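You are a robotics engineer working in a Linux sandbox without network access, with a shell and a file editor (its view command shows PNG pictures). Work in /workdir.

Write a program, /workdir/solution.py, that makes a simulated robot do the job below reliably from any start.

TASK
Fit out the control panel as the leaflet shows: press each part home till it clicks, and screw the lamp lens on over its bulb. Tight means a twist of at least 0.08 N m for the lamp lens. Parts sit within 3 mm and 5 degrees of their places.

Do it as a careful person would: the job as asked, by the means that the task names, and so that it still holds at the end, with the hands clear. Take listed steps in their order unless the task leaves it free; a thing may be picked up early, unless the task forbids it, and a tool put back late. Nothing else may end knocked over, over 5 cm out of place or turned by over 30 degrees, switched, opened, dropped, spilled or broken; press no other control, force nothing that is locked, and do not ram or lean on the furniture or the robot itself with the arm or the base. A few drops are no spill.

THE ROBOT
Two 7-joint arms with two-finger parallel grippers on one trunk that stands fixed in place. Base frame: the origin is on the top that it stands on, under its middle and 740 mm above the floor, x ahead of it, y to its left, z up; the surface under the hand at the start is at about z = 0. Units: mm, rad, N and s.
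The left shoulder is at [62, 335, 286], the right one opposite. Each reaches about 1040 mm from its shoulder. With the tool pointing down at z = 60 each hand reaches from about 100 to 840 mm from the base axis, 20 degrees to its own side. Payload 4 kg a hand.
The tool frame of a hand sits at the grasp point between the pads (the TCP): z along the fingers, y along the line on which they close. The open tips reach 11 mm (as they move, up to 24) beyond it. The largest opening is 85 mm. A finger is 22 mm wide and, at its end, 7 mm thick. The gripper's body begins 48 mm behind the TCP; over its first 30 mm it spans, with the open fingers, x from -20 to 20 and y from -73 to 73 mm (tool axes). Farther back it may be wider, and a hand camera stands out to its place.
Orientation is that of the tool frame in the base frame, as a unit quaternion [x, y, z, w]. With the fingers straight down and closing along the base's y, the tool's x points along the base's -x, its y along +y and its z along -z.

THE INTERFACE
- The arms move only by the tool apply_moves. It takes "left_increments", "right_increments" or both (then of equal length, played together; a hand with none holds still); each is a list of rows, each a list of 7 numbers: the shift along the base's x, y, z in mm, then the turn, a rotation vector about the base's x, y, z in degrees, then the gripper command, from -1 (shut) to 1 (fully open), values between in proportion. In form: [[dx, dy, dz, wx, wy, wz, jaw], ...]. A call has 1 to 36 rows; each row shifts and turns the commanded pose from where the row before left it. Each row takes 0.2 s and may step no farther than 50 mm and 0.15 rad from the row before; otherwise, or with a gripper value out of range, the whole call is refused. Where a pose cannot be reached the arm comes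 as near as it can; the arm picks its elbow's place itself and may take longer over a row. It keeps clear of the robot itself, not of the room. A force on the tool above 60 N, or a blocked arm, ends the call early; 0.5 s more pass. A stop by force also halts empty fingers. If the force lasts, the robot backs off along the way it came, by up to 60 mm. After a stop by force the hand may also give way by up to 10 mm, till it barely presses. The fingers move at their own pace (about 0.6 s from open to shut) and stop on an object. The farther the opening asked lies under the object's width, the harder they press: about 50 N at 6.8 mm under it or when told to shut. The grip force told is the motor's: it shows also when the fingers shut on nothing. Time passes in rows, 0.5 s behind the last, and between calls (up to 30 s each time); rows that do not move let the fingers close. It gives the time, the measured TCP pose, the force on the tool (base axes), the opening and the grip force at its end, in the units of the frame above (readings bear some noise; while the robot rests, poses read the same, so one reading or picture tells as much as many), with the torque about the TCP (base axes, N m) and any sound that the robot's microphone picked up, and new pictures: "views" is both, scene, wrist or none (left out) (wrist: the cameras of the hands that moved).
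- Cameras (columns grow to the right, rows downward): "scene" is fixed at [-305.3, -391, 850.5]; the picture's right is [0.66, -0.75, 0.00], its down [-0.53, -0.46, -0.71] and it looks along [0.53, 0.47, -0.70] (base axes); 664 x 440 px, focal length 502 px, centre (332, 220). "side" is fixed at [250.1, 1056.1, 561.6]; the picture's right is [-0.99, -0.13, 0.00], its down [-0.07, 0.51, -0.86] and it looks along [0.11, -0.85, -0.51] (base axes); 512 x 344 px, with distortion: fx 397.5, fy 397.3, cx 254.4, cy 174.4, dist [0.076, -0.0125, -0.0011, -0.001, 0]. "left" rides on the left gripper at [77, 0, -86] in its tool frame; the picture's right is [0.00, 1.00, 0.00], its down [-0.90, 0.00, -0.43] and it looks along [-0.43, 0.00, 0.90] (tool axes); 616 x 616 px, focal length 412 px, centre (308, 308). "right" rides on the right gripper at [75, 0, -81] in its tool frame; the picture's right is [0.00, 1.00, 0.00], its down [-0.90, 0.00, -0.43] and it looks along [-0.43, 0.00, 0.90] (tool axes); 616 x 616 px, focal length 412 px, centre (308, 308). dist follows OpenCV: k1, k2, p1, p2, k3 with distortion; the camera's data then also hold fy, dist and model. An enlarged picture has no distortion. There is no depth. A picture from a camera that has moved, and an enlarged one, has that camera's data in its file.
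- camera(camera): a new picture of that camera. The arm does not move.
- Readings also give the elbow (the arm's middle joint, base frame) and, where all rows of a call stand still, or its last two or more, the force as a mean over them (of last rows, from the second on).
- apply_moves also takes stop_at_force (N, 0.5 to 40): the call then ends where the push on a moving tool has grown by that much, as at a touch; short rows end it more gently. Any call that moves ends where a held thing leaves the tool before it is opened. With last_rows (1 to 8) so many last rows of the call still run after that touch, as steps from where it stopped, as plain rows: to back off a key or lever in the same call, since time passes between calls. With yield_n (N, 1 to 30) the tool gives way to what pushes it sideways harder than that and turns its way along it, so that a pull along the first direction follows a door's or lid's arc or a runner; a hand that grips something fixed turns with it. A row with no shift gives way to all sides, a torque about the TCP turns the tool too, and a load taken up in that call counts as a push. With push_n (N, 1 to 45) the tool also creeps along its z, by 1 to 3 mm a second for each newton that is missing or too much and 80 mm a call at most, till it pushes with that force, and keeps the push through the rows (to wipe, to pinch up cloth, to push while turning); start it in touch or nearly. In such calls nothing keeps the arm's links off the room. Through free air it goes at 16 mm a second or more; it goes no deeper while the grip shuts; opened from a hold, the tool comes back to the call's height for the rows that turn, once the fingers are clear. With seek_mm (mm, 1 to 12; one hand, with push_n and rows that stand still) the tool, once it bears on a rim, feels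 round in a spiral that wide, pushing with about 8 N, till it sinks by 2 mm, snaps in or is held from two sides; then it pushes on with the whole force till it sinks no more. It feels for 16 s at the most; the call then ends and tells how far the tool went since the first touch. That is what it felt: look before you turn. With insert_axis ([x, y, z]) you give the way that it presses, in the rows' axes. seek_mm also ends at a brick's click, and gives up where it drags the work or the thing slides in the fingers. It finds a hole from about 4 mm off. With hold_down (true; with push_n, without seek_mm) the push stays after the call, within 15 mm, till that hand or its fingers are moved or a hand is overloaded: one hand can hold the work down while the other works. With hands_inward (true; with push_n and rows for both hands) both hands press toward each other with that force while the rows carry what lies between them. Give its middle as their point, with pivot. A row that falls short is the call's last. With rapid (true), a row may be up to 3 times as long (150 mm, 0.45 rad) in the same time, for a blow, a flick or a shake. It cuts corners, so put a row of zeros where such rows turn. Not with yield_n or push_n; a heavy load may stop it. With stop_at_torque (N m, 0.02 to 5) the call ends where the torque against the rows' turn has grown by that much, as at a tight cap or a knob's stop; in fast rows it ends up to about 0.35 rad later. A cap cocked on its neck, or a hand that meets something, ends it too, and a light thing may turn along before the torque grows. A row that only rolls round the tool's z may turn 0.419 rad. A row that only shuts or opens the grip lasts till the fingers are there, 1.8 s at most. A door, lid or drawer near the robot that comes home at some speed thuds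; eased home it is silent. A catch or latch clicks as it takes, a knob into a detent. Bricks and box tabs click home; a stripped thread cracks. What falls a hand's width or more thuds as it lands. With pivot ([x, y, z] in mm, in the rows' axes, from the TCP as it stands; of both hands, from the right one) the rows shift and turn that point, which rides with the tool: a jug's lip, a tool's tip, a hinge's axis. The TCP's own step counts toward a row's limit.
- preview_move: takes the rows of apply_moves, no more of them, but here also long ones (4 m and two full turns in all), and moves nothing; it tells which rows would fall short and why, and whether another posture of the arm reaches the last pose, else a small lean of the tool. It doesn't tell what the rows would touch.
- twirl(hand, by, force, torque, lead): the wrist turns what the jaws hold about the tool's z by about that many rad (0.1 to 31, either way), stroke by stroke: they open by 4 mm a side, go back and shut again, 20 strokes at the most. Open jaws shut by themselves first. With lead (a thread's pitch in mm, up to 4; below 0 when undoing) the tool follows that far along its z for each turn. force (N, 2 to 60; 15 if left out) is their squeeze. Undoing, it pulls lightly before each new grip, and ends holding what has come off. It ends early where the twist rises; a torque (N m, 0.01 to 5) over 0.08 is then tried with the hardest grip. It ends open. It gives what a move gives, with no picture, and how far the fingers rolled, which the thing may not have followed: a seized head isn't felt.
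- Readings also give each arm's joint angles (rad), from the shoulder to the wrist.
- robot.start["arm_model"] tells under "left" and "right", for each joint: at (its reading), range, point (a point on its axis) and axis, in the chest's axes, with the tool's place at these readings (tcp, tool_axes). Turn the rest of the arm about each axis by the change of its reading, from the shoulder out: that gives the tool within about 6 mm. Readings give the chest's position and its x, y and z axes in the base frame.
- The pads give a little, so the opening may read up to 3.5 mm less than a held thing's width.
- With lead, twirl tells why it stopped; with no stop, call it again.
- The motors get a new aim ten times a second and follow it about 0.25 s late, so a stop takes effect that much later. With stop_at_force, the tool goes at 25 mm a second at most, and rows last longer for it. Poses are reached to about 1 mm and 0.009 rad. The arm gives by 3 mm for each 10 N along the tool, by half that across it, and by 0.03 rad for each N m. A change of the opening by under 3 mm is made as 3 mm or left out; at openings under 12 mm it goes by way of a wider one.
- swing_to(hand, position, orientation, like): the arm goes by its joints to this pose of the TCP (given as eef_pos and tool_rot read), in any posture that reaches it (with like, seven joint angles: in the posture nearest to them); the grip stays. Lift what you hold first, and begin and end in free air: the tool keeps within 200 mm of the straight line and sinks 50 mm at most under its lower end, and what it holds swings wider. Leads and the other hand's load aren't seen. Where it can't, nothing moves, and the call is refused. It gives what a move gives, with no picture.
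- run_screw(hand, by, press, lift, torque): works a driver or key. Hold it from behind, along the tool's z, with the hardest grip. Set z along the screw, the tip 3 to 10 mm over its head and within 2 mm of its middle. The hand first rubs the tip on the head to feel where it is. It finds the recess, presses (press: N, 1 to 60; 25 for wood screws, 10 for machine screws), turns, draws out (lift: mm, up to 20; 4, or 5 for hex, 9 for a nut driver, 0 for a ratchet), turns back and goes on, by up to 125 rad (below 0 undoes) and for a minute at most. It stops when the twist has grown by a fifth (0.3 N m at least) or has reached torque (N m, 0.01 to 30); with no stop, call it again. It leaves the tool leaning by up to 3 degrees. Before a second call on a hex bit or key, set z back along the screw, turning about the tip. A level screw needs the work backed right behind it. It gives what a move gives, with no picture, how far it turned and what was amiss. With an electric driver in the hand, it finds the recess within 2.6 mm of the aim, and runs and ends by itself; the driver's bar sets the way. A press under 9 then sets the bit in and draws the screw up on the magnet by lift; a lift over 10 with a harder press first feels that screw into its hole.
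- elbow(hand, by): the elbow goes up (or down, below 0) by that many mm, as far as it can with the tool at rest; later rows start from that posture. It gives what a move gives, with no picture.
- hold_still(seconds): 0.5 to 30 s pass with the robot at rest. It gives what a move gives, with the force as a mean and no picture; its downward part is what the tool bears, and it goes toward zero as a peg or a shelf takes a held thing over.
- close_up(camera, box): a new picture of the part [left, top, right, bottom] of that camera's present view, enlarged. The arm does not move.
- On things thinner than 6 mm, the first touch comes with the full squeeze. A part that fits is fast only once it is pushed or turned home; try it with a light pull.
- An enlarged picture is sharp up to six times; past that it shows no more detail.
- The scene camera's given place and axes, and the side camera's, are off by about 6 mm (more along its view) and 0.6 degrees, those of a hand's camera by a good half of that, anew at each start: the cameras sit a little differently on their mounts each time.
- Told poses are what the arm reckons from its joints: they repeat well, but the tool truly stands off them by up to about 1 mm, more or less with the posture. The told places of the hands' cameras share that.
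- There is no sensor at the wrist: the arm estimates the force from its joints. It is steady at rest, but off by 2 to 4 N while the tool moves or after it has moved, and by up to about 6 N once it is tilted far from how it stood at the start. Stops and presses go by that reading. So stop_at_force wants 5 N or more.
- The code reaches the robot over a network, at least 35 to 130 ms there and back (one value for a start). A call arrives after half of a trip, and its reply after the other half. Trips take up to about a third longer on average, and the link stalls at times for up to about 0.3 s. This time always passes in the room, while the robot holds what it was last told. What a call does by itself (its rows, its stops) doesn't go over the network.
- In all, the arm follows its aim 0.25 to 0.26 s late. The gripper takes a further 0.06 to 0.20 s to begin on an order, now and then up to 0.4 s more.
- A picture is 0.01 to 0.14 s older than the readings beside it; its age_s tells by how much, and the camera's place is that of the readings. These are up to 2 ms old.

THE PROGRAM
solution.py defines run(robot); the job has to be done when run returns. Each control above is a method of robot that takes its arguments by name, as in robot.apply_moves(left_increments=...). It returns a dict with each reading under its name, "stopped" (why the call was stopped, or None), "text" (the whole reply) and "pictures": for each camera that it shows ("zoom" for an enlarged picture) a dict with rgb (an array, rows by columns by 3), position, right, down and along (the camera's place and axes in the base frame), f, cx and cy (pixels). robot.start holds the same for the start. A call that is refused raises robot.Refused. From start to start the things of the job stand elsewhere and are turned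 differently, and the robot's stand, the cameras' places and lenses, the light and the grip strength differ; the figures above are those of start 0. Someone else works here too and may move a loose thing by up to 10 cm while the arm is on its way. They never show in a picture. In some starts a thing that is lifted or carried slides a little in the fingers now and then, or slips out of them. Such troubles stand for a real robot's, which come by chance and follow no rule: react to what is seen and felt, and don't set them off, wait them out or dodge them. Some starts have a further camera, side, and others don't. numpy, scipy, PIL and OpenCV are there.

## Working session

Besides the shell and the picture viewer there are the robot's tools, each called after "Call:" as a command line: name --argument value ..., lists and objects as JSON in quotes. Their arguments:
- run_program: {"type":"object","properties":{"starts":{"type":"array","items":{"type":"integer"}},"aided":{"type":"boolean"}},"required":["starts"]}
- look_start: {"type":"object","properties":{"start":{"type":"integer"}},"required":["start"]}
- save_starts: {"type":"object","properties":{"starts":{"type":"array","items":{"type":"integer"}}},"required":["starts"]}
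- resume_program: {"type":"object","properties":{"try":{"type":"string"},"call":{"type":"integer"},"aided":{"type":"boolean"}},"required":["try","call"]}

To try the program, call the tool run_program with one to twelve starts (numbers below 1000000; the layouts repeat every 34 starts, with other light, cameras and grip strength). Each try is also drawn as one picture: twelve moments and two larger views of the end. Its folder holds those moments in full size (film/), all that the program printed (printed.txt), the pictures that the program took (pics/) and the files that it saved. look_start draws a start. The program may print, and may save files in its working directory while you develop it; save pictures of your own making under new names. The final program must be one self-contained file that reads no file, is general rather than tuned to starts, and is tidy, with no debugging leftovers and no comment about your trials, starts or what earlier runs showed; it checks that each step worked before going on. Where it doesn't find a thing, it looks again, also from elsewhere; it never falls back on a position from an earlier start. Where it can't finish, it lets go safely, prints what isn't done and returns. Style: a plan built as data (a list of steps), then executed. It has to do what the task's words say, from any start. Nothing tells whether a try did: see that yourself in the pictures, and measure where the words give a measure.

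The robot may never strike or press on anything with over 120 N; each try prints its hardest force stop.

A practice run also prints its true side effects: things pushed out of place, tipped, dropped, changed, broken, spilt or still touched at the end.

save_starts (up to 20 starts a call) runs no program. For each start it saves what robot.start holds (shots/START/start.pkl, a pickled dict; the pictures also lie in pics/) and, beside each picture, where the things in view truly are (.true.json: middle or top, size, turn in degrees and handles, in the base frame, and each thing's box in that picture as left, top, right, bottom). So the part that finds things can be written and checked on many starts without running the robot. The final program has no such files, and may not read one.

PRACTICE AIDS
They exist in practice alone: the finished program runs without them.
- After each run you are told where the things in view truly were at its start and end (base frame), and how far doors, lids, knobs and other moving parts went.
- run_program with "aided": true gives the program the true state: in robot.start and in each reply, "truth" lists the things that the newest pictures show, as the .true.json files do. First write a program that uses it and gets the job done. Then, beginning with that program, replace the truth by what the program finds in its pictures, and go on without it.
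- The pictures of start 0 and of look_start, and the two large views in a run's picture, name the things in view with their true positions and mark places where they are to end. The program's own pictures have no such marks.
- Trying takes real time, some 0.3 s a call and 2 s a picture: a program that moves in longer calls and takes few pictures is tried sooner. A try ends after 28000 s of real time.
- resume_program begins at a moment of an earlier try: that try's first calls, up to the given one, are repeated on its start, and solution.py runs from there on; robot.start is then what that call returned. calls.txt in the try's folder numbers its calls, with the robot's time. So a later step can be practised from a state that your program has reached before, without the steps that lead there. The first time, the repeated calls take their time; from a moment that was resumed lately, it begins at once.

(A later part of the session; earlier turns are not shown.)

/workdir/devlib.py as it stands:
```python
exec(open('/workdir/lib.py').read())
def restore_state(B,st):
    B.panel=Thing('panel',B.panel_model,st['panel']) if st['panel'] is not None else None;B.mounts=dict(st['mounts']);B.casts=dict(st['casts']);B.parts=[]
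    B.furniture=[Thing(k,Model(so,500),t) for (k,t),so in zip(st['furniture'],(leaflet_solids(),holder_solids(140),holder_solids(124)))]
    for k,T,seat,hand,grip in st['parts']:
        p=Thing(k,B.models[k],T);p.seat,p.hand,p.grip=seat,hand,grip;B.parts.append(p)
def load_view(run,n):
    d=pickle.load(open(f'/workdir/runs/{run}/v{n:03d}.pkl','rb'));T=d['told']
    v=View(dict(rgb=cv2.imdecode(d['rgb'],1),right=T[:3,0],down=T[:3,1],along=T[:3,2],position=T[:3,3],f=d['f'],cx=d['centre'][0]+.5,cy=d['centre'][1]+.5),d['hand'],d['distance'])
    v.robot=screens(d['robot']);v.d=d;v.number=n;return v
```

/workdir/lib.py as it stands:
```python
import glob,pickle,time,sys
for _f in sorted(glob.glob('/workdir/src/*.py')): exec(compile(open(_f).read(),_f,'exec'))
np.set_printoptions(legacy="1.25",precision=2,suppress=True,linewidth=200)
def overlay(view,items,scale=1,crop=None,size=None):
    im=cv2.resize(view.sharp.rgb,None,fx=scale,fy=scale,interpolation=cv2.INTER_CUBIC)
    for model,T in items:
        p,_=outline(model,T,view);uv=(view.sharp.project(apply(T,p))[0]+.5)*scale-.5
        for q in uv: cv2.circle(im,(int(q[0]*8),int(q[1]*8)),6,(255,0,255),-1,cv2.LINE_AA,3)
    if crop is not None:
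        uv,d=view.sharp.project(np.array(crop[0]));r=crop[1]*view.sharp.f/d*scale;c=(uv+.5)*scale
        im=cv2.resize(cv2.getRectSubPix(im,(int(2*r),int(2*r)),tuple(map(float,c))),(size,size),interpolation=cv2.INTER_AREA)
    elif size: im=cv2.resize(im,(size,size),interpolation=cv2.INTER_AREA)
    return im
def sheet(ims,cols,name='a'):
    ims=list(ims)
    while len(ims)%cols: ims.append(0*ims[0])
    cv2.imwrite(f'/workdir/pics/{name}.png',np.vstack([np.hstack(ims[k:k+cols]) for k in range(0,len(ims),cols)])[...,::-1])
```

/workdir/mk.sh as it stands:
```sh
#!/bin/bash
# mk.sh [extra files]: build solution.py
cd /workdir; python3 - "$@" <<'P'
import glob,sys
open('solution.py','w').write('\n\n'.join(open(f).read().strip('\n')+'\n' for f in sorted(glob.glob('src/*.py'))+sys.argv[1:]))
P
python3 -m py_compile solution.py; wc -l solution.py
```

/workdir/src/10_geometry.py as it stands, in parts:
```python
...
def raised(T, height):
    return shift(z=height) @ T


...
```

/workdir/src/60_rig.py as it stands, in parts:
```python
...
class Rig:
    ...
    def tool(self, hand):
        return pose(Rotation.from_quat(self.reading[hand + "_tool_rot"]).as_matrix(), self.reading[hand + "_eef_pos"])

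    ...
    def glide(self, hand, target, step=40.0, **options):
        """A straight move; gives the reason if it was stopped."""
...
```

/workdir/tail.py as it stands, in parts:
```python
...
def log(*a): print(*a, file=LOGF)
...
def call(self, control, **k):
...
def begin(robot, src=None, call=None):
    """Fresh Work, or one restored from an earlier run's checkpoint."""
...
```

View /workdir/pics/a.png

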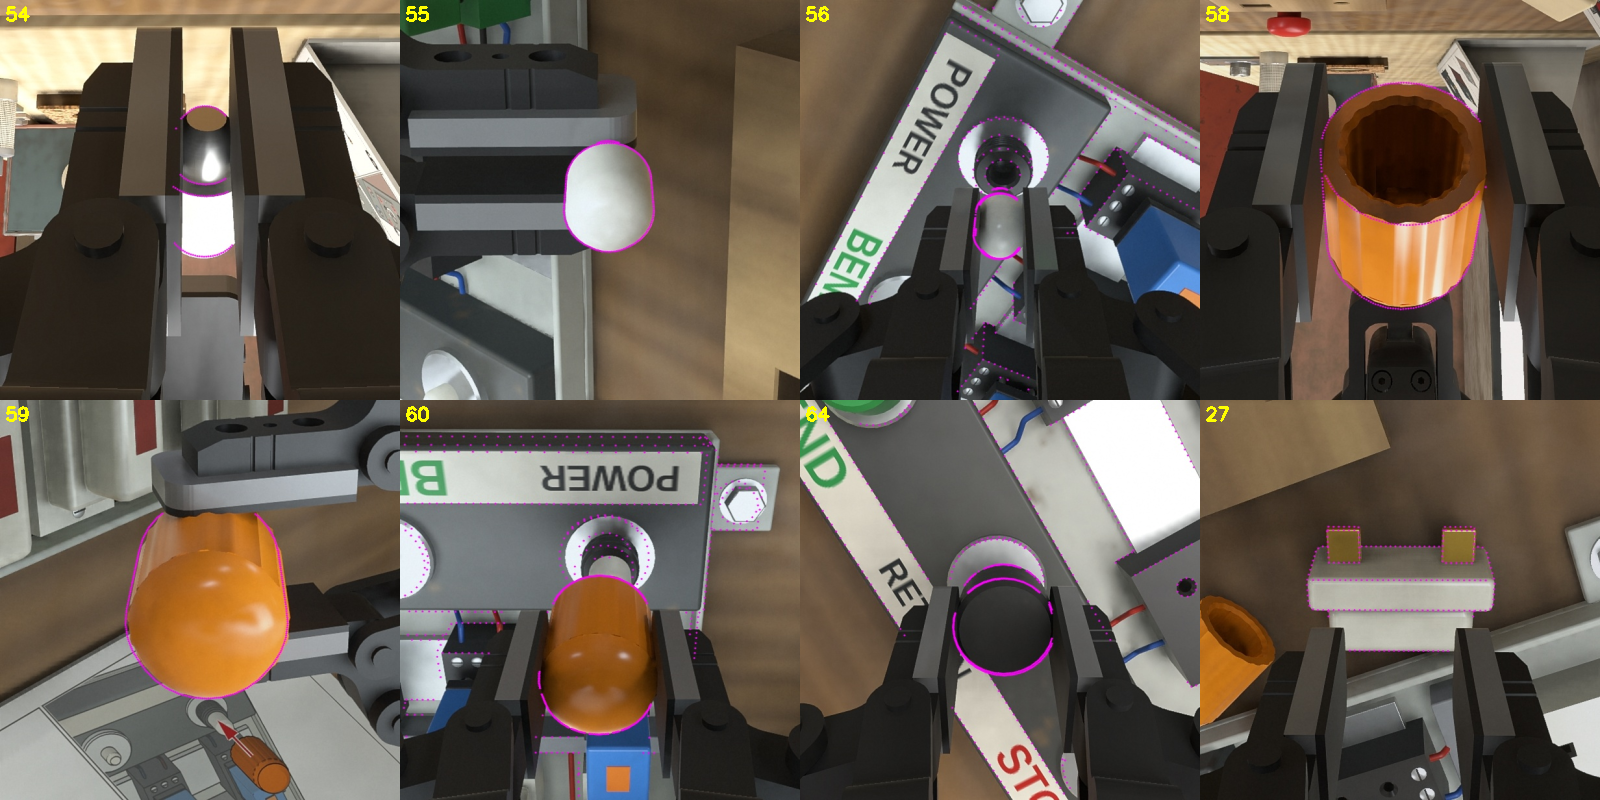

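```bash
cd /workdir && tail -12 runs/012_start5/log.txt | cut -c1-420 | grep "\[12[67]"; python3 - <<'E'
import cv2,numpy as np
a=cv2.imread('/workdir/runs/012_start5/film.png');cv2.imwrite('/workdir/pics/a.png',a[600:])
E
```

```text
(no output)
```

View /workdir/pics/a.png

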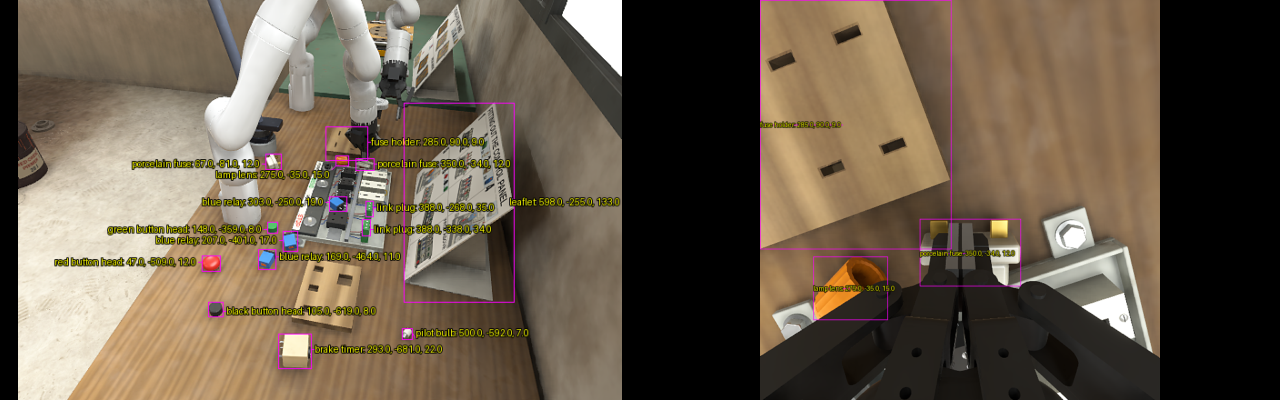

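```bash
cd /workdir && grep "\[\(9[0-9]\|1[0-2][0-9]\) " runs/012_start5/log.txt | cut -c1-330 | grep -v "d\[0. 0. 0.\]" | tail -22 | cut -c1-150; grep "\[127 " runs/012_start5/log.txt; cat > t_x.py <<'E'
exec(open('devlib.py').read())
v=load_view('012_start5',27);print(v.d['tools']);print(v.d['state']['furniture'])
E
python3 t_x.py; cp runs/012_start5/film/11_*.png pics/a.png
```

```text
  [90 181s] swing_to left   -> [566.7  99.9 250.2] F[0. 2. 2.] w46.8/0  
  [91 183s] swing_to left   -> [469.1  56.4  95.8] F[1. 0. 1.] w46.8/0  
  [94 186s] apply_moves left d[-0.9  1.8 -0.4] n1 jaw47  -> [468.9  57.2  95.7] F[2. 0. 1.] w46.8/0  
  [96 188s] apply_moves left d[  0.5   1.4 -44.7] n2 jaw54  -> [469.5  59.5  50.7] F[-1.  2.  2.] w53.6/0  
  [97 189s] apply_moves left d[  0.4  -0.5 -24.8] n5 jaw54 {'stop_at_force': 10} -> [469.5  58.7  25.6] F[1. 3. 2.] w53.6/0  
  [99 192s] apply_moves left d[-1.1 -0.8 69.5] n2 jaw0  -> [468.2  57.7  96.3] F[-1.  2. -1.] w38.0/48  
  [100 195s] apply_moves left d[-68.2 -57.7  18.7] n8 jaw0  -> [401.1   0.4 114.5] F[-1.  0.  2.] w38.0/48  
  [101 198s] apply_moves right d[ 12.1 199.2  44.5] n14 jaw24  -> [401.2 -69.3 158.7] F[-1. -0. -1.] w23.6/0  
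  [107 204s] apply_moves right d[ -1.1  21.4 -22.7] n1 jaw23  -> [400.1 -47.5 135.7] F[-1. -0.  1.] w22.8/0  
  [108 205s] apply_moves right d[  0.4  20.4 -21.1] n6 jaw23 {'stop_at_force': 10} -> [400.9 -27.  114.7] F[-0. -1.  0.] w22.8/0  
  [111 209s] apply_moves left d[ 0.7 49.8 49.5] n2 jaw47  -> [400.7  50.1 163. ] F[-0. -0.  2.] w46.8/0  
  [112 212s] apply_moves right d[ -12.4 -310.7    5.7] n14 jaw0  -> [ 388.2 -338.6  120.6] F[-1.  0. -1.] w14.0/48  
  [113 214s] apply_moves right d[  0.2   0.9 -48.2] n2 jaw0  -> [ 388.1 -337.4   71.9] F[-0. -2.  0.] w14.0/48  
  [116 216s] apply_moves right d[  0.2  -0.6 -10.5] n1 jaw0  -> [ 388.8 -338.5   61.8] F[-2.  0. -0.] w14.0/48  
  [117 218s] apply_moves right d[ -0.2   0.5 -13.6] n7 jaw0 {'stop_at_force': 14} -> [ 388.3 -338.    55.8] F[-1. -0. -1.] w14.0/48 stopped in row 7 (
  [120 221s] apply_moves right d[ 0.3  0.1 64.6] n2 jaw24  -> [ 389.1 -337.5  115. ] F[-2. -0. -1.] w23.6/0  
  [121 224s] apply_moves right d[-46.3 304.4 -21.8] n8 jaw24  -> [342.6 -32.3  92.8] F[-1. -1. -0.] w23.6/0  
  [124 227s] apply_moves right d[-0.8 -1.8 -0.3] n1 jaw24  -> [342.3 -35.2  93. ] F[-1.  1.  0.] w23.6/0  
  [126 229s] apply_moves right d[  2.5   7.4 -44.7] n2 jaw70  -> [346.  -26.2  55.5] F[-2. -6. 14.] w70.0/0  
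  [127 230s] apply_moves right d[  0.3   2.1 -31.7] n7 jaw70 {'stop_at_force': 10} -> [347.5 -23.8  49.3] F[-2. -1. -1.] w70.0/0 stopped in row 4 (rig
  [127 230s] apply_moves right d[  0.3   2.1 -31.7] n7 jaw70 {'stop_at_force': 10} -> [347.5 -23.8  49.3] F[-2. -1. -1.] w70.0/0 stopped in row 4 (right hand): the force on the tool changed by as much as was asked (hand 
{'left': array([[  0.01,   1.  ,  -0.  , 400.7 ],
       [  0.7 ,  -0.01,  -0.71,  49.8 ],
       [ -0.71,   0.  ,  -0.7 , 163.2 ],
       [  0.  ,   0.  ,   0.  ,   1.  ]]), 'right': array([[  0.34,   0.94,   0.04, 343.  ],
       [  0.93,  -0.34,   0.12, -32.7 ],
       [  0.13,  -0.  ,  -0.99,  93.2 ],
       [  0.  ,   0.  ,   0.  ,   1.  ]])}
[('leaflet', array([[   1.  ,    0.07,    0.  ,  505.08],
       [  -0.07,    1.  ,   -0.  , -249.41],
       [  -0.  ,    0.  ,    1.  ,   -0.15],
       [   0.  ,    0.  ,    0.  ,    1.  ]])), ('holder', array([[  1.  ,   0.  ,  -0.  , 285.66],
       [ -0.  ,   1.  ,  -0.  ,  89.88],
       [  0.  ,   0.  ,   1.  ,   0.2 ],
       [  0.  ,   0.  ,   0.  ,   1.  ]])), ('holder', array([[   1.  ,    0.  ,    0.  ,  330.24],
       [  -0.  ,    1.  ,    0.  , -530.43],
       [  -0.  ,   -0.  ,    1.  ,   -0.02],
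       [   0.  ,    0.  ,    0.  ,    1.  ]]))]
```

View /workdir/pics/a.png

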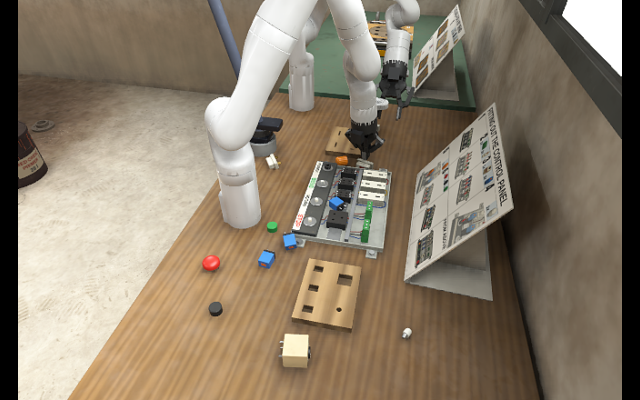

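```bash
cd /workdir && cat > exp2.py <<'E'
def run(robot):
    w = begin(robot, '012_start0', 398); rig = w.rig
    log(rig.arms['left'].limits.T, rig.arms['right'].limits.T)
    for k in range(3):
        r = rig.call('twirl', hand='right', by=12, force=15, torque=0.13, lead=1.5)
        log(r['text'][-600:])
    rig.jaw['right'] = 50
    rig.glide('right', raised(rig.tool('right'), 60))
    r = robot.preview_move(right_increments=[[-100, 30, -90, 0, 0, 0, 0.2], [-50, 0, 0, 0, 0, 0, 0.2]])
    log({k: v for k, v in r.items()})
    r = robot.preview_move(right_increments=[[0, -30, 0, 0, 0, 0, 0.2]])
    log({k: v for k, v in r.items()})
E
./mk.sh tail.py exp2.py
```

```text
1945 solution.py
```

Call:
resume_program --try "012_start0" --call 398 --aided true

```text
start 0: the program ran to its end; ended at 811 s after 6 calls; force stops 0; side effects: none; picture: runs/013_start0/film.png
truly, at the start (base frame, mm): porcelain fuse middle [413.0, 554.0, 12.0], turned 123.0 degrees; porcelain fuse middle [343.0, 365.0, 12.0], turned -103.0 degrees; porcelain fuse middle [103.0, 153.0, 12.0], turned -21.0 degrees; link plug middle [453.0, 594.0, 7.0], turned 174.0 degrees; link plug middle [216.0, 383.0, 7.0], turned -153.0 degrees; blue relay middle [169.0, 120.0, 11.0], turned -109.0 degrees; blue relay middle [163.0, -100.0, 11.0], turned 33.0 degrees; blue relay middle [140.0, 7.0, 11.0], turned -145.0 degrees; brake timer middle [461.0, 53.0, 29.0], turned -4.0 degrees; pilot bulb middle [317.0, -9.0, 7.0], turned -18.0 degrees; lamp lens middle [494.0, 404.0, 15.0], turned -157.0 degrees; green button head middle [209.0, -39.0, 8.0], turned 46.0 degrees; black button head middle [111.0, -223.0, 8.0], turned -9.0 degrees; red button head middle [301.0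, -313.0, 12.0], turned -109.0 degrees; fuse holder middle [285.0, 490.0, 9.0], turned -90.0 degrees; leaflet middle [581.0, 143.0, 133.0], turned -90.0 degrees
truly, at the end (base frame, mm): porcelain fuse middle [388.0, 305.0, 39.0], turned 90.0 degrees; porcelain fuse middle [392.0, 271.0, 36.0], turned -90.0 degrees; porcelain fuse middle [389.0, 174.0, 23.0], turned 90.0 degrees; link plug middle [388.0, 132.0, 35.0], turned 90.0 degrees; link plug middle [388.0, 62.0, 34.0], turned 90.0 degrees; blue relay middle [310.0, 249.0, 45.0], turned -90.0 degrees; blue relay middle [310.0, 193.0, 46.0], turned 90.0 degrees; blue relay middle [310.0, 305.0, 45.0], turned -90.0 degrees; brake timer middle [461.0, 53.0, 29.0], turned -4.0 degrees; pilot bulb middle [244.0, 302.0, 44.0], turned -151.0 degrees; lamp lens middle [244.0, 302.0, 46.0], turned 97.0 degrees; green button head middle [209.0, -39.0, 8.0], turned 46.0 degrees; black button head middle [111.0, -223.0, 8.0], turned -9.0 degrees; red button head middle [301.0, -313.0, 12.0], turned -109.0 degrees; fuse holder middle [285.0, 490.0, 9.0], turned -90.0 degrees; leaflet middle [581.0, 143.0, 133.0], turned -90.0 degrees
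```

```bash
cd /workdir && ls && wc -l src/*.py *.py && cut -c1-400 runs/013_start0/log.txt | tail -40
```

```text
__pycache__
base.py
cal009.pkl
calib0.pkl
dev_fit.py
dev_grip.py
dev_panel.py
dev_panel2.py
dev_panel3.py
dev_parts.py
devlib.py
dim0.pkl
exp.py
exp1.py
exp2.py
fake.py
found_0.pkl
found_1.pkl
found_12.pkl
found_14.pkl
found_16.pkl
found_18.pkl
found_24.pkl
found_28.pkl
found_5.pkl
found_6.pkl
found_7.pkl
found_9.pkl
lib.py
mk.sh
mosaic.py
o1.txt
o2.txt
old_geometry.py
ov.py
panelfit.pkl
panelfit2.pkl
pics
runs
shots
solution.py
src
start0
sv.py
t1.py
t_base.py
t_cal.py
t_col.py
t_dim0.py
t_dim1.py
t_ev.py
t_find.py
t_g.py
t_ortho.py
t_plan.py
t_reach.py
t_x.py
tab.py
tail.py
    98 src/10_geometry.py
    93 src/20_shapes.py
    82 src/30_arm.py
    51 src/35_colours.py
   204 src/40_models.py
    93 src/45_grips.py
   321 src/50_vision.py
   226 src/55_bench.py
   259 src/60_rig.py
   169 src/65_choices.py
    78 src/70_eyes.py
   151 src/80_work.py
    25 base.py
    75 dev_fit.py
    13 dev_grip.py
    35 dev_panel.py
    14 dev_panel2.py
    32 dev_panel3.py
    16 dev_parts.py
    10 devlib.py
    20 exp.py
    16 exp1.py
    12 exp2.py
    23 fake.py
    17 lib.py
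    16 mosaic.py
   119 old_geometry.py
     9 ov.py
  1945 solution.py
     9 sv.py
    10 t1.py
     5 t_base.py
    24 t_cal.py
    19 t_col.py
    22 t_dim0.py
    43 t_dim1.py
    11 t_ev.py
    28 t_find.py
     3 t_g.py
    14 t_ortho.py
    19 t_plan.py
    19 t_reach.py
     2 t_x.py
    14 tab.py
    84 tail.py
  4548 total
stopped: the twist at the wrist rose to the torque asked for
  [400 798s] twirl right  {'by': 12, 'force': 15, 'torque': 0.13, 'lead': 1.5} -> [244.1 302.   61.8] F[ 1.  0. -1.] w42.5/0 the twist at the wrist rose to the torque asked for [('fingers rolled', 0.035), ('strokes', 2)]
     TEXT fingers rolled: 0.035 | strokes: 2 | stopped: the twist at the wrist rose to the torque asked for
422, 2.007, -2.731, -0.888, 1.365]
left_elbow: [160.9, 716.0, 420.0]
right_eef_pos: [244.1, 302.0, 61.8]
right_tool_rot: [0.999, -0.042, 0.007, 0.001]
right_force: [1.3, 0.2, -0.9]
right_mean force: [1.26, 0.31, -0.81]
right_ft_torque: [0.12, 0.36, -0.22]
right_grip_width: 42.5
right_finger_force: 0.1
right_joint angles: [1.335, 1.061, 0.115, 0.902, -0.094, 1.182, -1.326]
right_elbow: [151.0, 26.0, 491.2]
chest position: [0.0, 0.0, 285.9]
chest axes: [[1.0, 0.0, 0.0], [0.0, 1.0, 0.0], [0.0, 0.0, 1.0]]
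fingers rolled: 0.035
strokes: 2
stopped: the twist at the wrist rose to the torque asked for
  [401 810s] twirl right  {'by': 12, 'force': 15, 'torque': 0.13, 'lead': 1.5} -> [244.3 302.   61.7] F[0. 1. 1.] w43.2/0 the twist at the wrist rose to the torque asked for [('fingers rolled', 0.017), ('strokes', 2)]
     TEXT fingers rolled: 0.017 | strokes: 2 | stopped: the twist at the wrist rose to the torque asked for
1.422, 2.007, -2.731, -0.888, 1.365]
left_elbow: [160.9, 716.0, 420.0]
right_eef_pos: [244.3, 302.0, 61.7]
right_tool_rot: [0.999, -0.051, 0.007, 0.002]
right_force: [0.4, 0.8, 1.0]
right_mean force: [0.37, 0.87, 1.05]
right_ft_torque: [0.12, 0.24, -0.16]
right_grip_width: 43.2
right_finger_force: 0.0
right_joint angles: [1.337, 1.061, 0.119, 0.902, -0.098, 1.183, -1.344]
right_elbow: [150.9, 25.9, 489.9]
chest position: [0.0, 0.0, 285.9]
chest axes: [[1.0, 0.0, 0.0], [0.0, 1.0, 0.0], [0.0, 0.0, 1.0]]
fingers rolled: 0.017
strokes: 2
stopped: the twist at the wrist rose to the torque asked for
  [402 811s] apply_moves right d[ 0.  0. 60.] n2 jaw50  -> [244.4 301.4 122.2] F[ 1.  2. -1.] w50.0/0  
{'stopped': None, 'text': 'right hand would fall short: row 1, 2 (row 1: the arm would meet the other arm; short by 40.0 mm and 0.0 rad; no clear posture reaches the last pose from here)', 'right hand would fall short': 'row 1, 2 (row 1: the arm would meet the other arm; short by 40.0 mm and 0.0 rad; no clear posture reaches the last pose from here)', 'truth': [{'name': 'porcelain fuse', 'centre':
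{'stopped': None, 'text': 'every row is in reach', 'every row is in reach': '', 'truth': [{'name': 'porcelain fuse', 'centre': [388.0, 305.0, 39.0], 'size': [24.0, 54.0, 39.0], 'yaw': 90.0, 'tilt': 1, 'foot_top_z': [19.0, 59.0]}, {'name': 'porcelain fuse', 'centre': [392.0, 271.0, 36.0], 'size': [24.0, 54.0, 39.0], 'yaw': -90.0, 'tilt': 139, 'foot_top_z': [13.0, 58.0]}, {'name': 'porcelain fuse', 
```

```bash
cd /workdir && cat src/10_geometry.py src/20_shapes.py src/30_arm.py src/35_colours.py
```

```text
import itertools
import math

import cv2
import numpy as np
from scipy.sparse.csgraph import dijkstra
from scipy.spatial import ConvexHull
from scipy.spatial.transform import Rotation

X, Y, Z = np.eye(3)


def unit(v):
    v = np.asarray(v, float)
    return v / (np.linalg.norm(v, axis=-1, keepdims=True) + 1e-12)


def turn(axis, degrees):
    return Rotation.from_rotvec(unit(axis) * math.radians(degrees)).as_matrix()


def pose(rotation=None, position=(0, 0, 0)):
    T = np.eye(4)
    if rotation is not None:
        T[:3, :3] = rotation
    T[:3, 3] = position
    return T


def shift(x=0.0, y=0.0, z=0.0):
    return pose(None, (x, y, z))


def inverse(T):
    return pose(T[:3, :3].T, -T[:3, :3].T @ T[:3, 3])


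def apply(T, points):
    return np.asarray(points, float) @ T[:3, :3].T + T[:3, 3]


def poses_of(rotations, positions):
    T = np.tile(np.eye(4), (len(rotations), 1, 1))
    T[:, :3, :3], T[:, :3, 3] = rotations, positions
    return T


def about(point, rotation):
    """The pose that turns about a point."""
    return pose(rotation, point - rotation @ point)


def nudge(step):
    """The pose of a small step: a shift in mm, then a rotation vector in rad."""
    return pose(Rotation.from_rotvec(step[3:6]).as_matrix(), step[:3])


def step_of(T):
    return np.r_[T[:3, 3], Rotation.from_matrix(T[:3, :3]).as_rotvec()]


def angle_between(a, b):
    return math.degrees(math.acos(np.clip(unit(a) @ unit(b), -1, 1)))


def turn_between(A, B):
    """By how many degrees poses differ in attitude."""
    return np.degrees(np.arccos(np.clip(((A[..., :3, :3] * B[..., :3, :3]).sum((-1, -2)) - 1) / 2, -1, 1)))


def raised(T, height):
    return shift(z=height) @ T


def backed(T, distance):
    return T @ shift(z=-distance)


def frame(z, y):
    """Axes with the given z, and y as near to the given one as it can be."""
    z = unit(z)
    x = unit(np.cross(y, z))
    return np.column_stack([x, np.cross(z, x), z])


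def grid_of(*ranges):
    return np.stack(np.meshgrid(*ranges, indexing="ij"), -1)


def sphere_points(count):
    k = np.arange(count) + 0.5
    z = 1 - 2 * k / count
    r, a = np.sqrt(1 - z * z), k * math.pi * (3 - math.sqrt(5))
    return np.column_stack([r * np.cos(a), r * np.sin(a), z])


CORNERS = np.array(list(itertools.product((-1.0, 1.0), repeat=3)))
FACINGS = unit([d for d in itertools.product((-1.0, 0.0, 1.0), repeat=3) if any(d)])
def block(middle, size, radius=0.0, axes=None):
    """A rounded box for clearance checks: middle, three axes, half sizes of the core, radius."""
    axes = np.eye(3) if axes is None else axes
    return np.r_[middle, axes.T.ravel(), np.maximum(np.array(size) / 2 - radius, 0), radius]


def rod(start, end, radius):
    """Rounded rods between points, in the form of blocks."""
    start, end = np.asarray(start, float), np.asarray(end, float)
    z = unit(end - start)
    x = unit(np.cross(z, [0.48, 0.6, 0.64]))
    length = np.linalg.norm(end - start, axis=-1, keepdims=True)
    return np.concatenate([(start + end) / 2, x, np.cross(z, x), z, 0 * length, 0 * length, length / 2,
                           0 * length + radius], -1)


def placed(T, blocks):
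    """Blocks carried by one pose or by a batch of poses."""
    R = T[..., None, :3, :3].swapaxes(-1, -2)
    moved = blocks[..., :12].reshape(*blocks.shape[:-1], 4, 3) @ R
    moved[..., 0, :] += T[..., None, :3, 3]
    lead = moved.shape[:-2]
    return np.concatenate([moved.reshape(*lead, 12), np.broadcast_to(blocks[..., 12:], (*lead, 4))], -1)


def extent(blocks):
    """Half sizes of the blocks along the base axes."""
    axes = np.abs(blocks[..., 3:12]).reshape(*blocks.shape[:-1], 3, 3)
    return (blocks[..., 12:15, None] * axes).sum(-2) + blocks[..., 15:]


def pair_gaps(a, b):
    """A close lower bound of the distance within each pair of blocks; below 0 they overlap."""
    A, B = a[:, 3:12].reshape(-1, 3, 3), b[:, 3:12].reshape(-1, 3, 3)

    def nearest(point, blocks, axes):
        local = np.einsum("nij,nj->ni", axes, point - blocks[:, :3])
        return blocks[:, :3] + np.einsum("nij,ni->nj", axes, np.clip(local, -blocks[:, 12:15], blocks[:, 12:15]))

    on_b = nearest(a[:, :3], b, B)
    for _ in range(3):
        on_a = nearest(on_b, a, A)
        on_b = nearest(on_a, b, B)
    ways = np.concatenate([A, B, np.cross(A[:, :, None], B[:, None]).reshape(-1, 9, 3), (on_b - on_a)[:, None]], 1)
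    length = np.linalg.norm(ways, axis=2)
    gap = (np.abs(ways @ (b[:, :3] - a[:, :3])[..., None]) - np.abs(ways @ A.swapaxes(1, 2)) @ a[:, 12:15, None]
           - np.abs(ways @ B.swapaxes(1, 2)) @ b[:, 12:15, None])[..., 0]
    return np.where(length > 1e-4, gap / np.maximum(length, 1e-4), -np.inf).max(1) - a[:, 15] - b[:, 15]


def clearance(moving, fixed, most):
    """For each set of moving blocks, its distance from the fixed blocks, up to most."""
    moving = moving.reshape(-1, *moving.shape[-2:])
    result = np.full(len(moving), float(most))
    low, high = moving[..., :3] - extent(moving) - most, moving[..., :3] + extent(moving) + most
    fixed_low, fixed_high = fixed[:, :3] - extent(fixed), fixed[:, :3] + extent(fixed)
    near = np.flatnonzero(((fixed_high > low.min((0, 1))) & (fixed_low < high.max((0, 1)))).all(1))
    touching = np.ones((*moving.shape[:2], len(near)), bool)
    for k in range(3):
        touching &= (high[..., k, None] > fixed_low[near, k]) & (low[..., k, None] < fixed_high[near, k])
    i, j, k = np.nonzero(touching)
    for s in range(0, len(i), 20000):
        part = slice(s, s + 20000)
        np.minimum.at(result, i[part], pair_gaps(moving[i[part], j[part]], fixed[near[k[part]]]))
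    return result


def tip_reach(opening):
    """How far the fingertips reach beyond the TCP; they travel on an arc."""
    return math.sqrt(57.5 ** 2 - (opening / 2 - 5.7) ** 2) - 33.0


def gripper_blocks(opening):
    """The gripper in its tool frame. The first two blocks are the pads."""
    face, tip = opening / 2, tip_reach(opening)
    swing = math.atan2(37.0, 44.0) - math.asin((face - 5.7) / 57.5)
    knuckle = np.array([30.6, -83.5]) + turn(Z, math.degrees(swing))[:2, :2] @ [31.5, -6.1]
    inner, outer = (face + 7.5, tip - 44.5), (face + 25.5, tip - 51.0)
    links = [((face + 9.5, tip - 24), inner, 16, 10), (inner, outer, 16, 14), (outer, knuckle, 28, 13),
             (knuckle, (30.6, -83.5), 22, 14), (inner, (13.2, -77.5), 39, 12)]
    blocks = [block((0, s * (face + 3.75), tip - 18.75), (22, 7.5, 37.5)) for s in (-1, 1)]
    for s, (start, end, width, thickness) in itertools.product((-1, 1), links):
        start, end = np.array([0, s * start[0], start[1]]), np.array([0, s * end[0], end[1]])
        size = (width, thickness, np.linalg.norm(end - start) + thickness)
        blocks.append(block((start + end) / 2, size, 4.5, frame(end - start, np.cross(end - start, X))))
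    return np.array(blocks + [block((0, 0, -85), (62, 78, 44), 8), block((0, 0, -130), (84, 84, 80), 24),
                              block((-36, 0, -117), (30, 40, 48), 2), block((66, 0, -102), (48, 40, 44), 4),
                              block((52, 0, -162), (40, 94, 36), 10)])


OPEN = 85.0
TRUNK = np.array([rod((0, 0, -40), (0, 0, 45), 50), block((-16, 0, 97), (166, 58, 26), 5),
                  rod((-3, 0, 100), (-80, 0, 1000), 22)])
class Arm:
    """Kinematics of one arm, from the model that the robot tells."""

    def __init__(self, model, chest):
        unwound, points, axes = chest, [], []
        for point, axis, angle in zip(model["point"], model["axis"], model["at"]):
            points.append(apply(unwound, point))
            axes.append(unwound[:3, :3] @ unit(axis))
            back = Rotation.from_rotvec(-unit(axis) * angle).as_matrix()
            unwound = unwound @ pose(back, point - back @ point)
        self.points, self.axes = np.array(points), np.array(axes)
        self.tool = unwound @ pose(np.array(model["tool_axes"]).T, model["tcp"])
        self.limits = np.array(model["range"], float)
        self.signs = np.sign((self.axes * [Z, Y, Z, Y, Z, Y, Z]).sum(1))
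        self.shoulder = np.r_[self.points[0, :2], self.points[1, 2]]
        self.cross = np.array([np.cross(np.eye(3), axis) for axis in self.axes])

    def forward(self, q):
        """Joint points, joint axes and tool poses for a batch of postures."""
        q = np.atleast_2d(q)
        R, t = np.tile(np.eye(3), (len(q), 1, 1)), np.zeros((len(q), 3))
        points, axes = np.empty((len(q), 7, 3)), np.empty((len(q), 7, 3))
        sin, cos = np.sin(q)[..., None, None], np.cos(q)[..., None, None]
        turns = np.eye(3) + sin * self.cross + (1 - cos) * (self.cross @ self.cross)
        for i in range(7):
            points[:, i] = R @ self.points[i] + t
            axes[:, i] = R @ self.axes[i]
            R = R @ turns[:, i]
            t = points[:, i] - R @ self.points[i]
        tool = np.tile(np.eye(4), (len(q), 1, 1))
        tool[:, :3, :3] = R @ self.tool[:3, :3]
        tool[:, :3, 3] = R @ self.tool[:3, 3] + t
        return points, axes, tool

    def settle(self, q, target, rounds=4):
        """The postures nearest to q that reach the target, and which of them do."""
        q = np.array(q, float, ndmin=2)
        for k in range(rounds + 1):
            points, axes, tool = self.forward(q)
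            twist = Rotation.from_matrix(target[..., :3, :3] @ tool[:, :3, :3].swapaxes(1, 2)).as_rotvec()
            error = np.hstack([target[..., :3, 3] - tool[:, :3, 3], 300 * twist])
            if k == rounds:
                return q, np.abs(error).max(1) < 1.0
            J = np.concatenate([np.cross(axes, tool[:, None, :3, 3] - points), 300 * axes], 2)
            q += (J @ np.linalg.solve(J.swapaxes(1, 2) @ J + 25 * np.eye(6), error[..., None]))[..., 0]

    def slack(self, q):
        """The least room that any joint has left, with the straight elbow counted early."""
        room = np.minimum(q - self.limits[:, 0], self.limits[:, 1] - q)
        return np.minimum(room.min(-1), q[..., 3] - 0.25)

    def postures(self, target, slack=0.1):
        """Postures that reach a tool pose, with the elbow swivelled to various places."""
        upper, fore = self.points[3, 2] - self.points[1, 2], self.points[5, 2] - self.points[3, 2]
        wrist = target[:3, 3] - target[:3, 2] * (self.tool[2, 3] - self.points[5, 2])
        span = np.linalg.norm(wrist - self.shoulder)
        if not 235 < span < upper + fore - 3:
            return np.empty((0, 7))
        along = unit(wrist - self.shoulder)
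        up = unit(Z - along * along[2] - 1e-3 * X)
        swivel = np.radians(np.arange(-90, 91, 15))[:, None]
        side = up * np.cos(swivel) + np.cross(along, up) * np.sin(swivel)
        lift = math.acos((upper ** 2 + span ** 2 - fore ** 2) / (2 * upper * span))
        bend = math.acos((span ** 2 - upper ** 2 - fore ** 2) / (2 * upper * fore))
        link, hinge = along * math.cos(lift) + side * math.sin(lift), np.cross(side, along)
        shoulder = np.stack([np.cross(hinge, link), hinge, link], 2)
        hand = (shoulder @ turn(Y, math.degrees(bend))).swapaxes(1, 2) @ target[:3, :3] @ self.tool[:3, :3].T
        q = np.array([np.column_stack([a, np.full(len(a), bend), b])
                      for a in self.ball_angles(shoulder) for b in self.ball_angles(hand)])
        q = q.reshape(-1, 7) * self.signs
        q = q[self.slack(q) > slack - 0.06]
        if len(q):
            q, reached = self.settle(q, target)
            q = q[reached & (self.slack(q) > slack)]
        return q

    @staticmethod
    def ball_angles(R):
        """Both sets of z, y, z angles of these rotations."""
        return [np.column_stack([np.arctan2(s * R[:, 1, 2], s * R[:, 0, 2]),
                                 s * np.arccos(np.clip(R[:, 2, 2], -1, 1)),
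                                 np.arctan2(s * R[:, 2, 1], -s * R[:, 2, 0])]) for s in (1, -1)]
# Per material, lit from above: log(red / green), log(green / blue), the spread of both, how far gloss
# may scale them, and the range of log brightness beside the bench's wood.
COLOURS = {
    "wood": (0.21, 0.25, 0.05, (0.55, 1.3), (-1.2, 0.1)),
    "pine": (0.2, 0.26, 0.045, (0.7, 1.2), (0.2, 0.6)),
    "grey": (0.0, 0.0, 0.04, (1, 1), (0.15, 0.65)),
    "white": (0.01, 0.0, 0.04, (1, 1), (0.6, 1.2)),
    "porcelain": (0.03, 0.04, 0.04, (0.0, 1.3), (0.55, 1.2)),
    "beige": (0.09, 0.17, 0.04, (0.0, 1.2), (0.45, 1.1)),
    "dial": (0.03, 0.07, 0.04, (0.0, 1.3), (0.4, 1.1)),
    "dark": (0.03, 0.01, 0.05, (0, 1.5), (-0.9, 0.05)),
    "metal": (0.01, -0.01, 0.05, (1, 1), (-0.1, 1.1)),
    "green": (-0.65, 0.5, 0.1, (0.4, 1.3), (-0.3, 0.4)),
    "blue": (-0.6, -0.44, 0.11, (0.35, 1.5), (-0.1, 0.5)),
    "red": (1.1, 0.1, 0.1, (0.4, 1.3), (-0.4, 0.4)),
    "maroon": (0.9, 0.1, 0.12, (0.35, 1.4), (-0.6, 0.3)),
    "orange": (0.46, 0.95, 0.11, (0.45, 1.5), (-0.1, 0.6)),
    "brass": (0.18, 0.6, 0.07, (0.65, 1.4), (-0.1, 1.0)),
    "paper": (0.0, 0.03, 0.05, (1, 1), (-0.1, 0.9)),
}
MATERIALS = list(COLOURS)
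UNKNOWN = len(MATERIALS)
# Per slope of a face (down, sideways, slanted, up, any, any in a hand): how much darker it is, and how much
# the wood tints it.
SHADES = (((-1.2, -0.5), (0.3, 1.2)), ((-0.9, -0.25), (0.1, 0.9)), ((-0.5, 0.0), (0.0, 0.4)), ((0, 0), (0, 0)),
          ((-1.0, 0.0), (0.0, 0.9)), ((-2.0, 0.7), (0.0, 1.4)))
UP, ANY_SLOPE, IN_HAND = 3, 4, 5
SLOPES = (-0.3, 0.3, 0.75)
TINT = np.array([0.09, 0.12])
HUES, LIGHTS = 0.25 * np.sinh((np.arange(44) - 20) / 8), np.arange(32) / 10 - 1.8


def tone_index(a, b, light):
    a, b = (np.clip(np.arcsinh(v * 4) * 8 + 20.5, 0, len(HUES) - 1).astype(np.int32) for v in (a, b))
    return (a * len(HUES) + b) * len(LIGHTS) + np.clip(light * 10 + 18.5, 0, len(LIGHTS) - 1).astype(np.int32)


def suitability():
    """How well each tone suits each material under each shade, from 0 to 1."""
    hues = np.stack(np.meshgrid(HUES, HUES, indexing="ij"), -1)[:, :, None]
    table = []
    for (a, b, spread, gloss, bright), (darker, tinted) in itertools.product(COLOURS.values(), SHADES):
        kinds = [s * np.array([a, b]) + t * TINT for s in np.linspace(*gloss, 14) for t in np.linspace(*tinted, 4)]
        miss = ((hues - kinds) ** 2).sum(-1).min(-1, keepdims=True) / spread ** 2
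        miss = miss + (LIGHTS - np.clip(LIGHTS, *np.add(bright, darker))) ** 2 / 0.12 ** 2
        table.append((1 + miss.ravel() / 6) ** -3)
    return np.array(table, np.float32).reshape(UNKNOWN, len(SHADES), -1)


SUITS = suitability()
FAVOUR = np.log(SUITS + 0.06)
```

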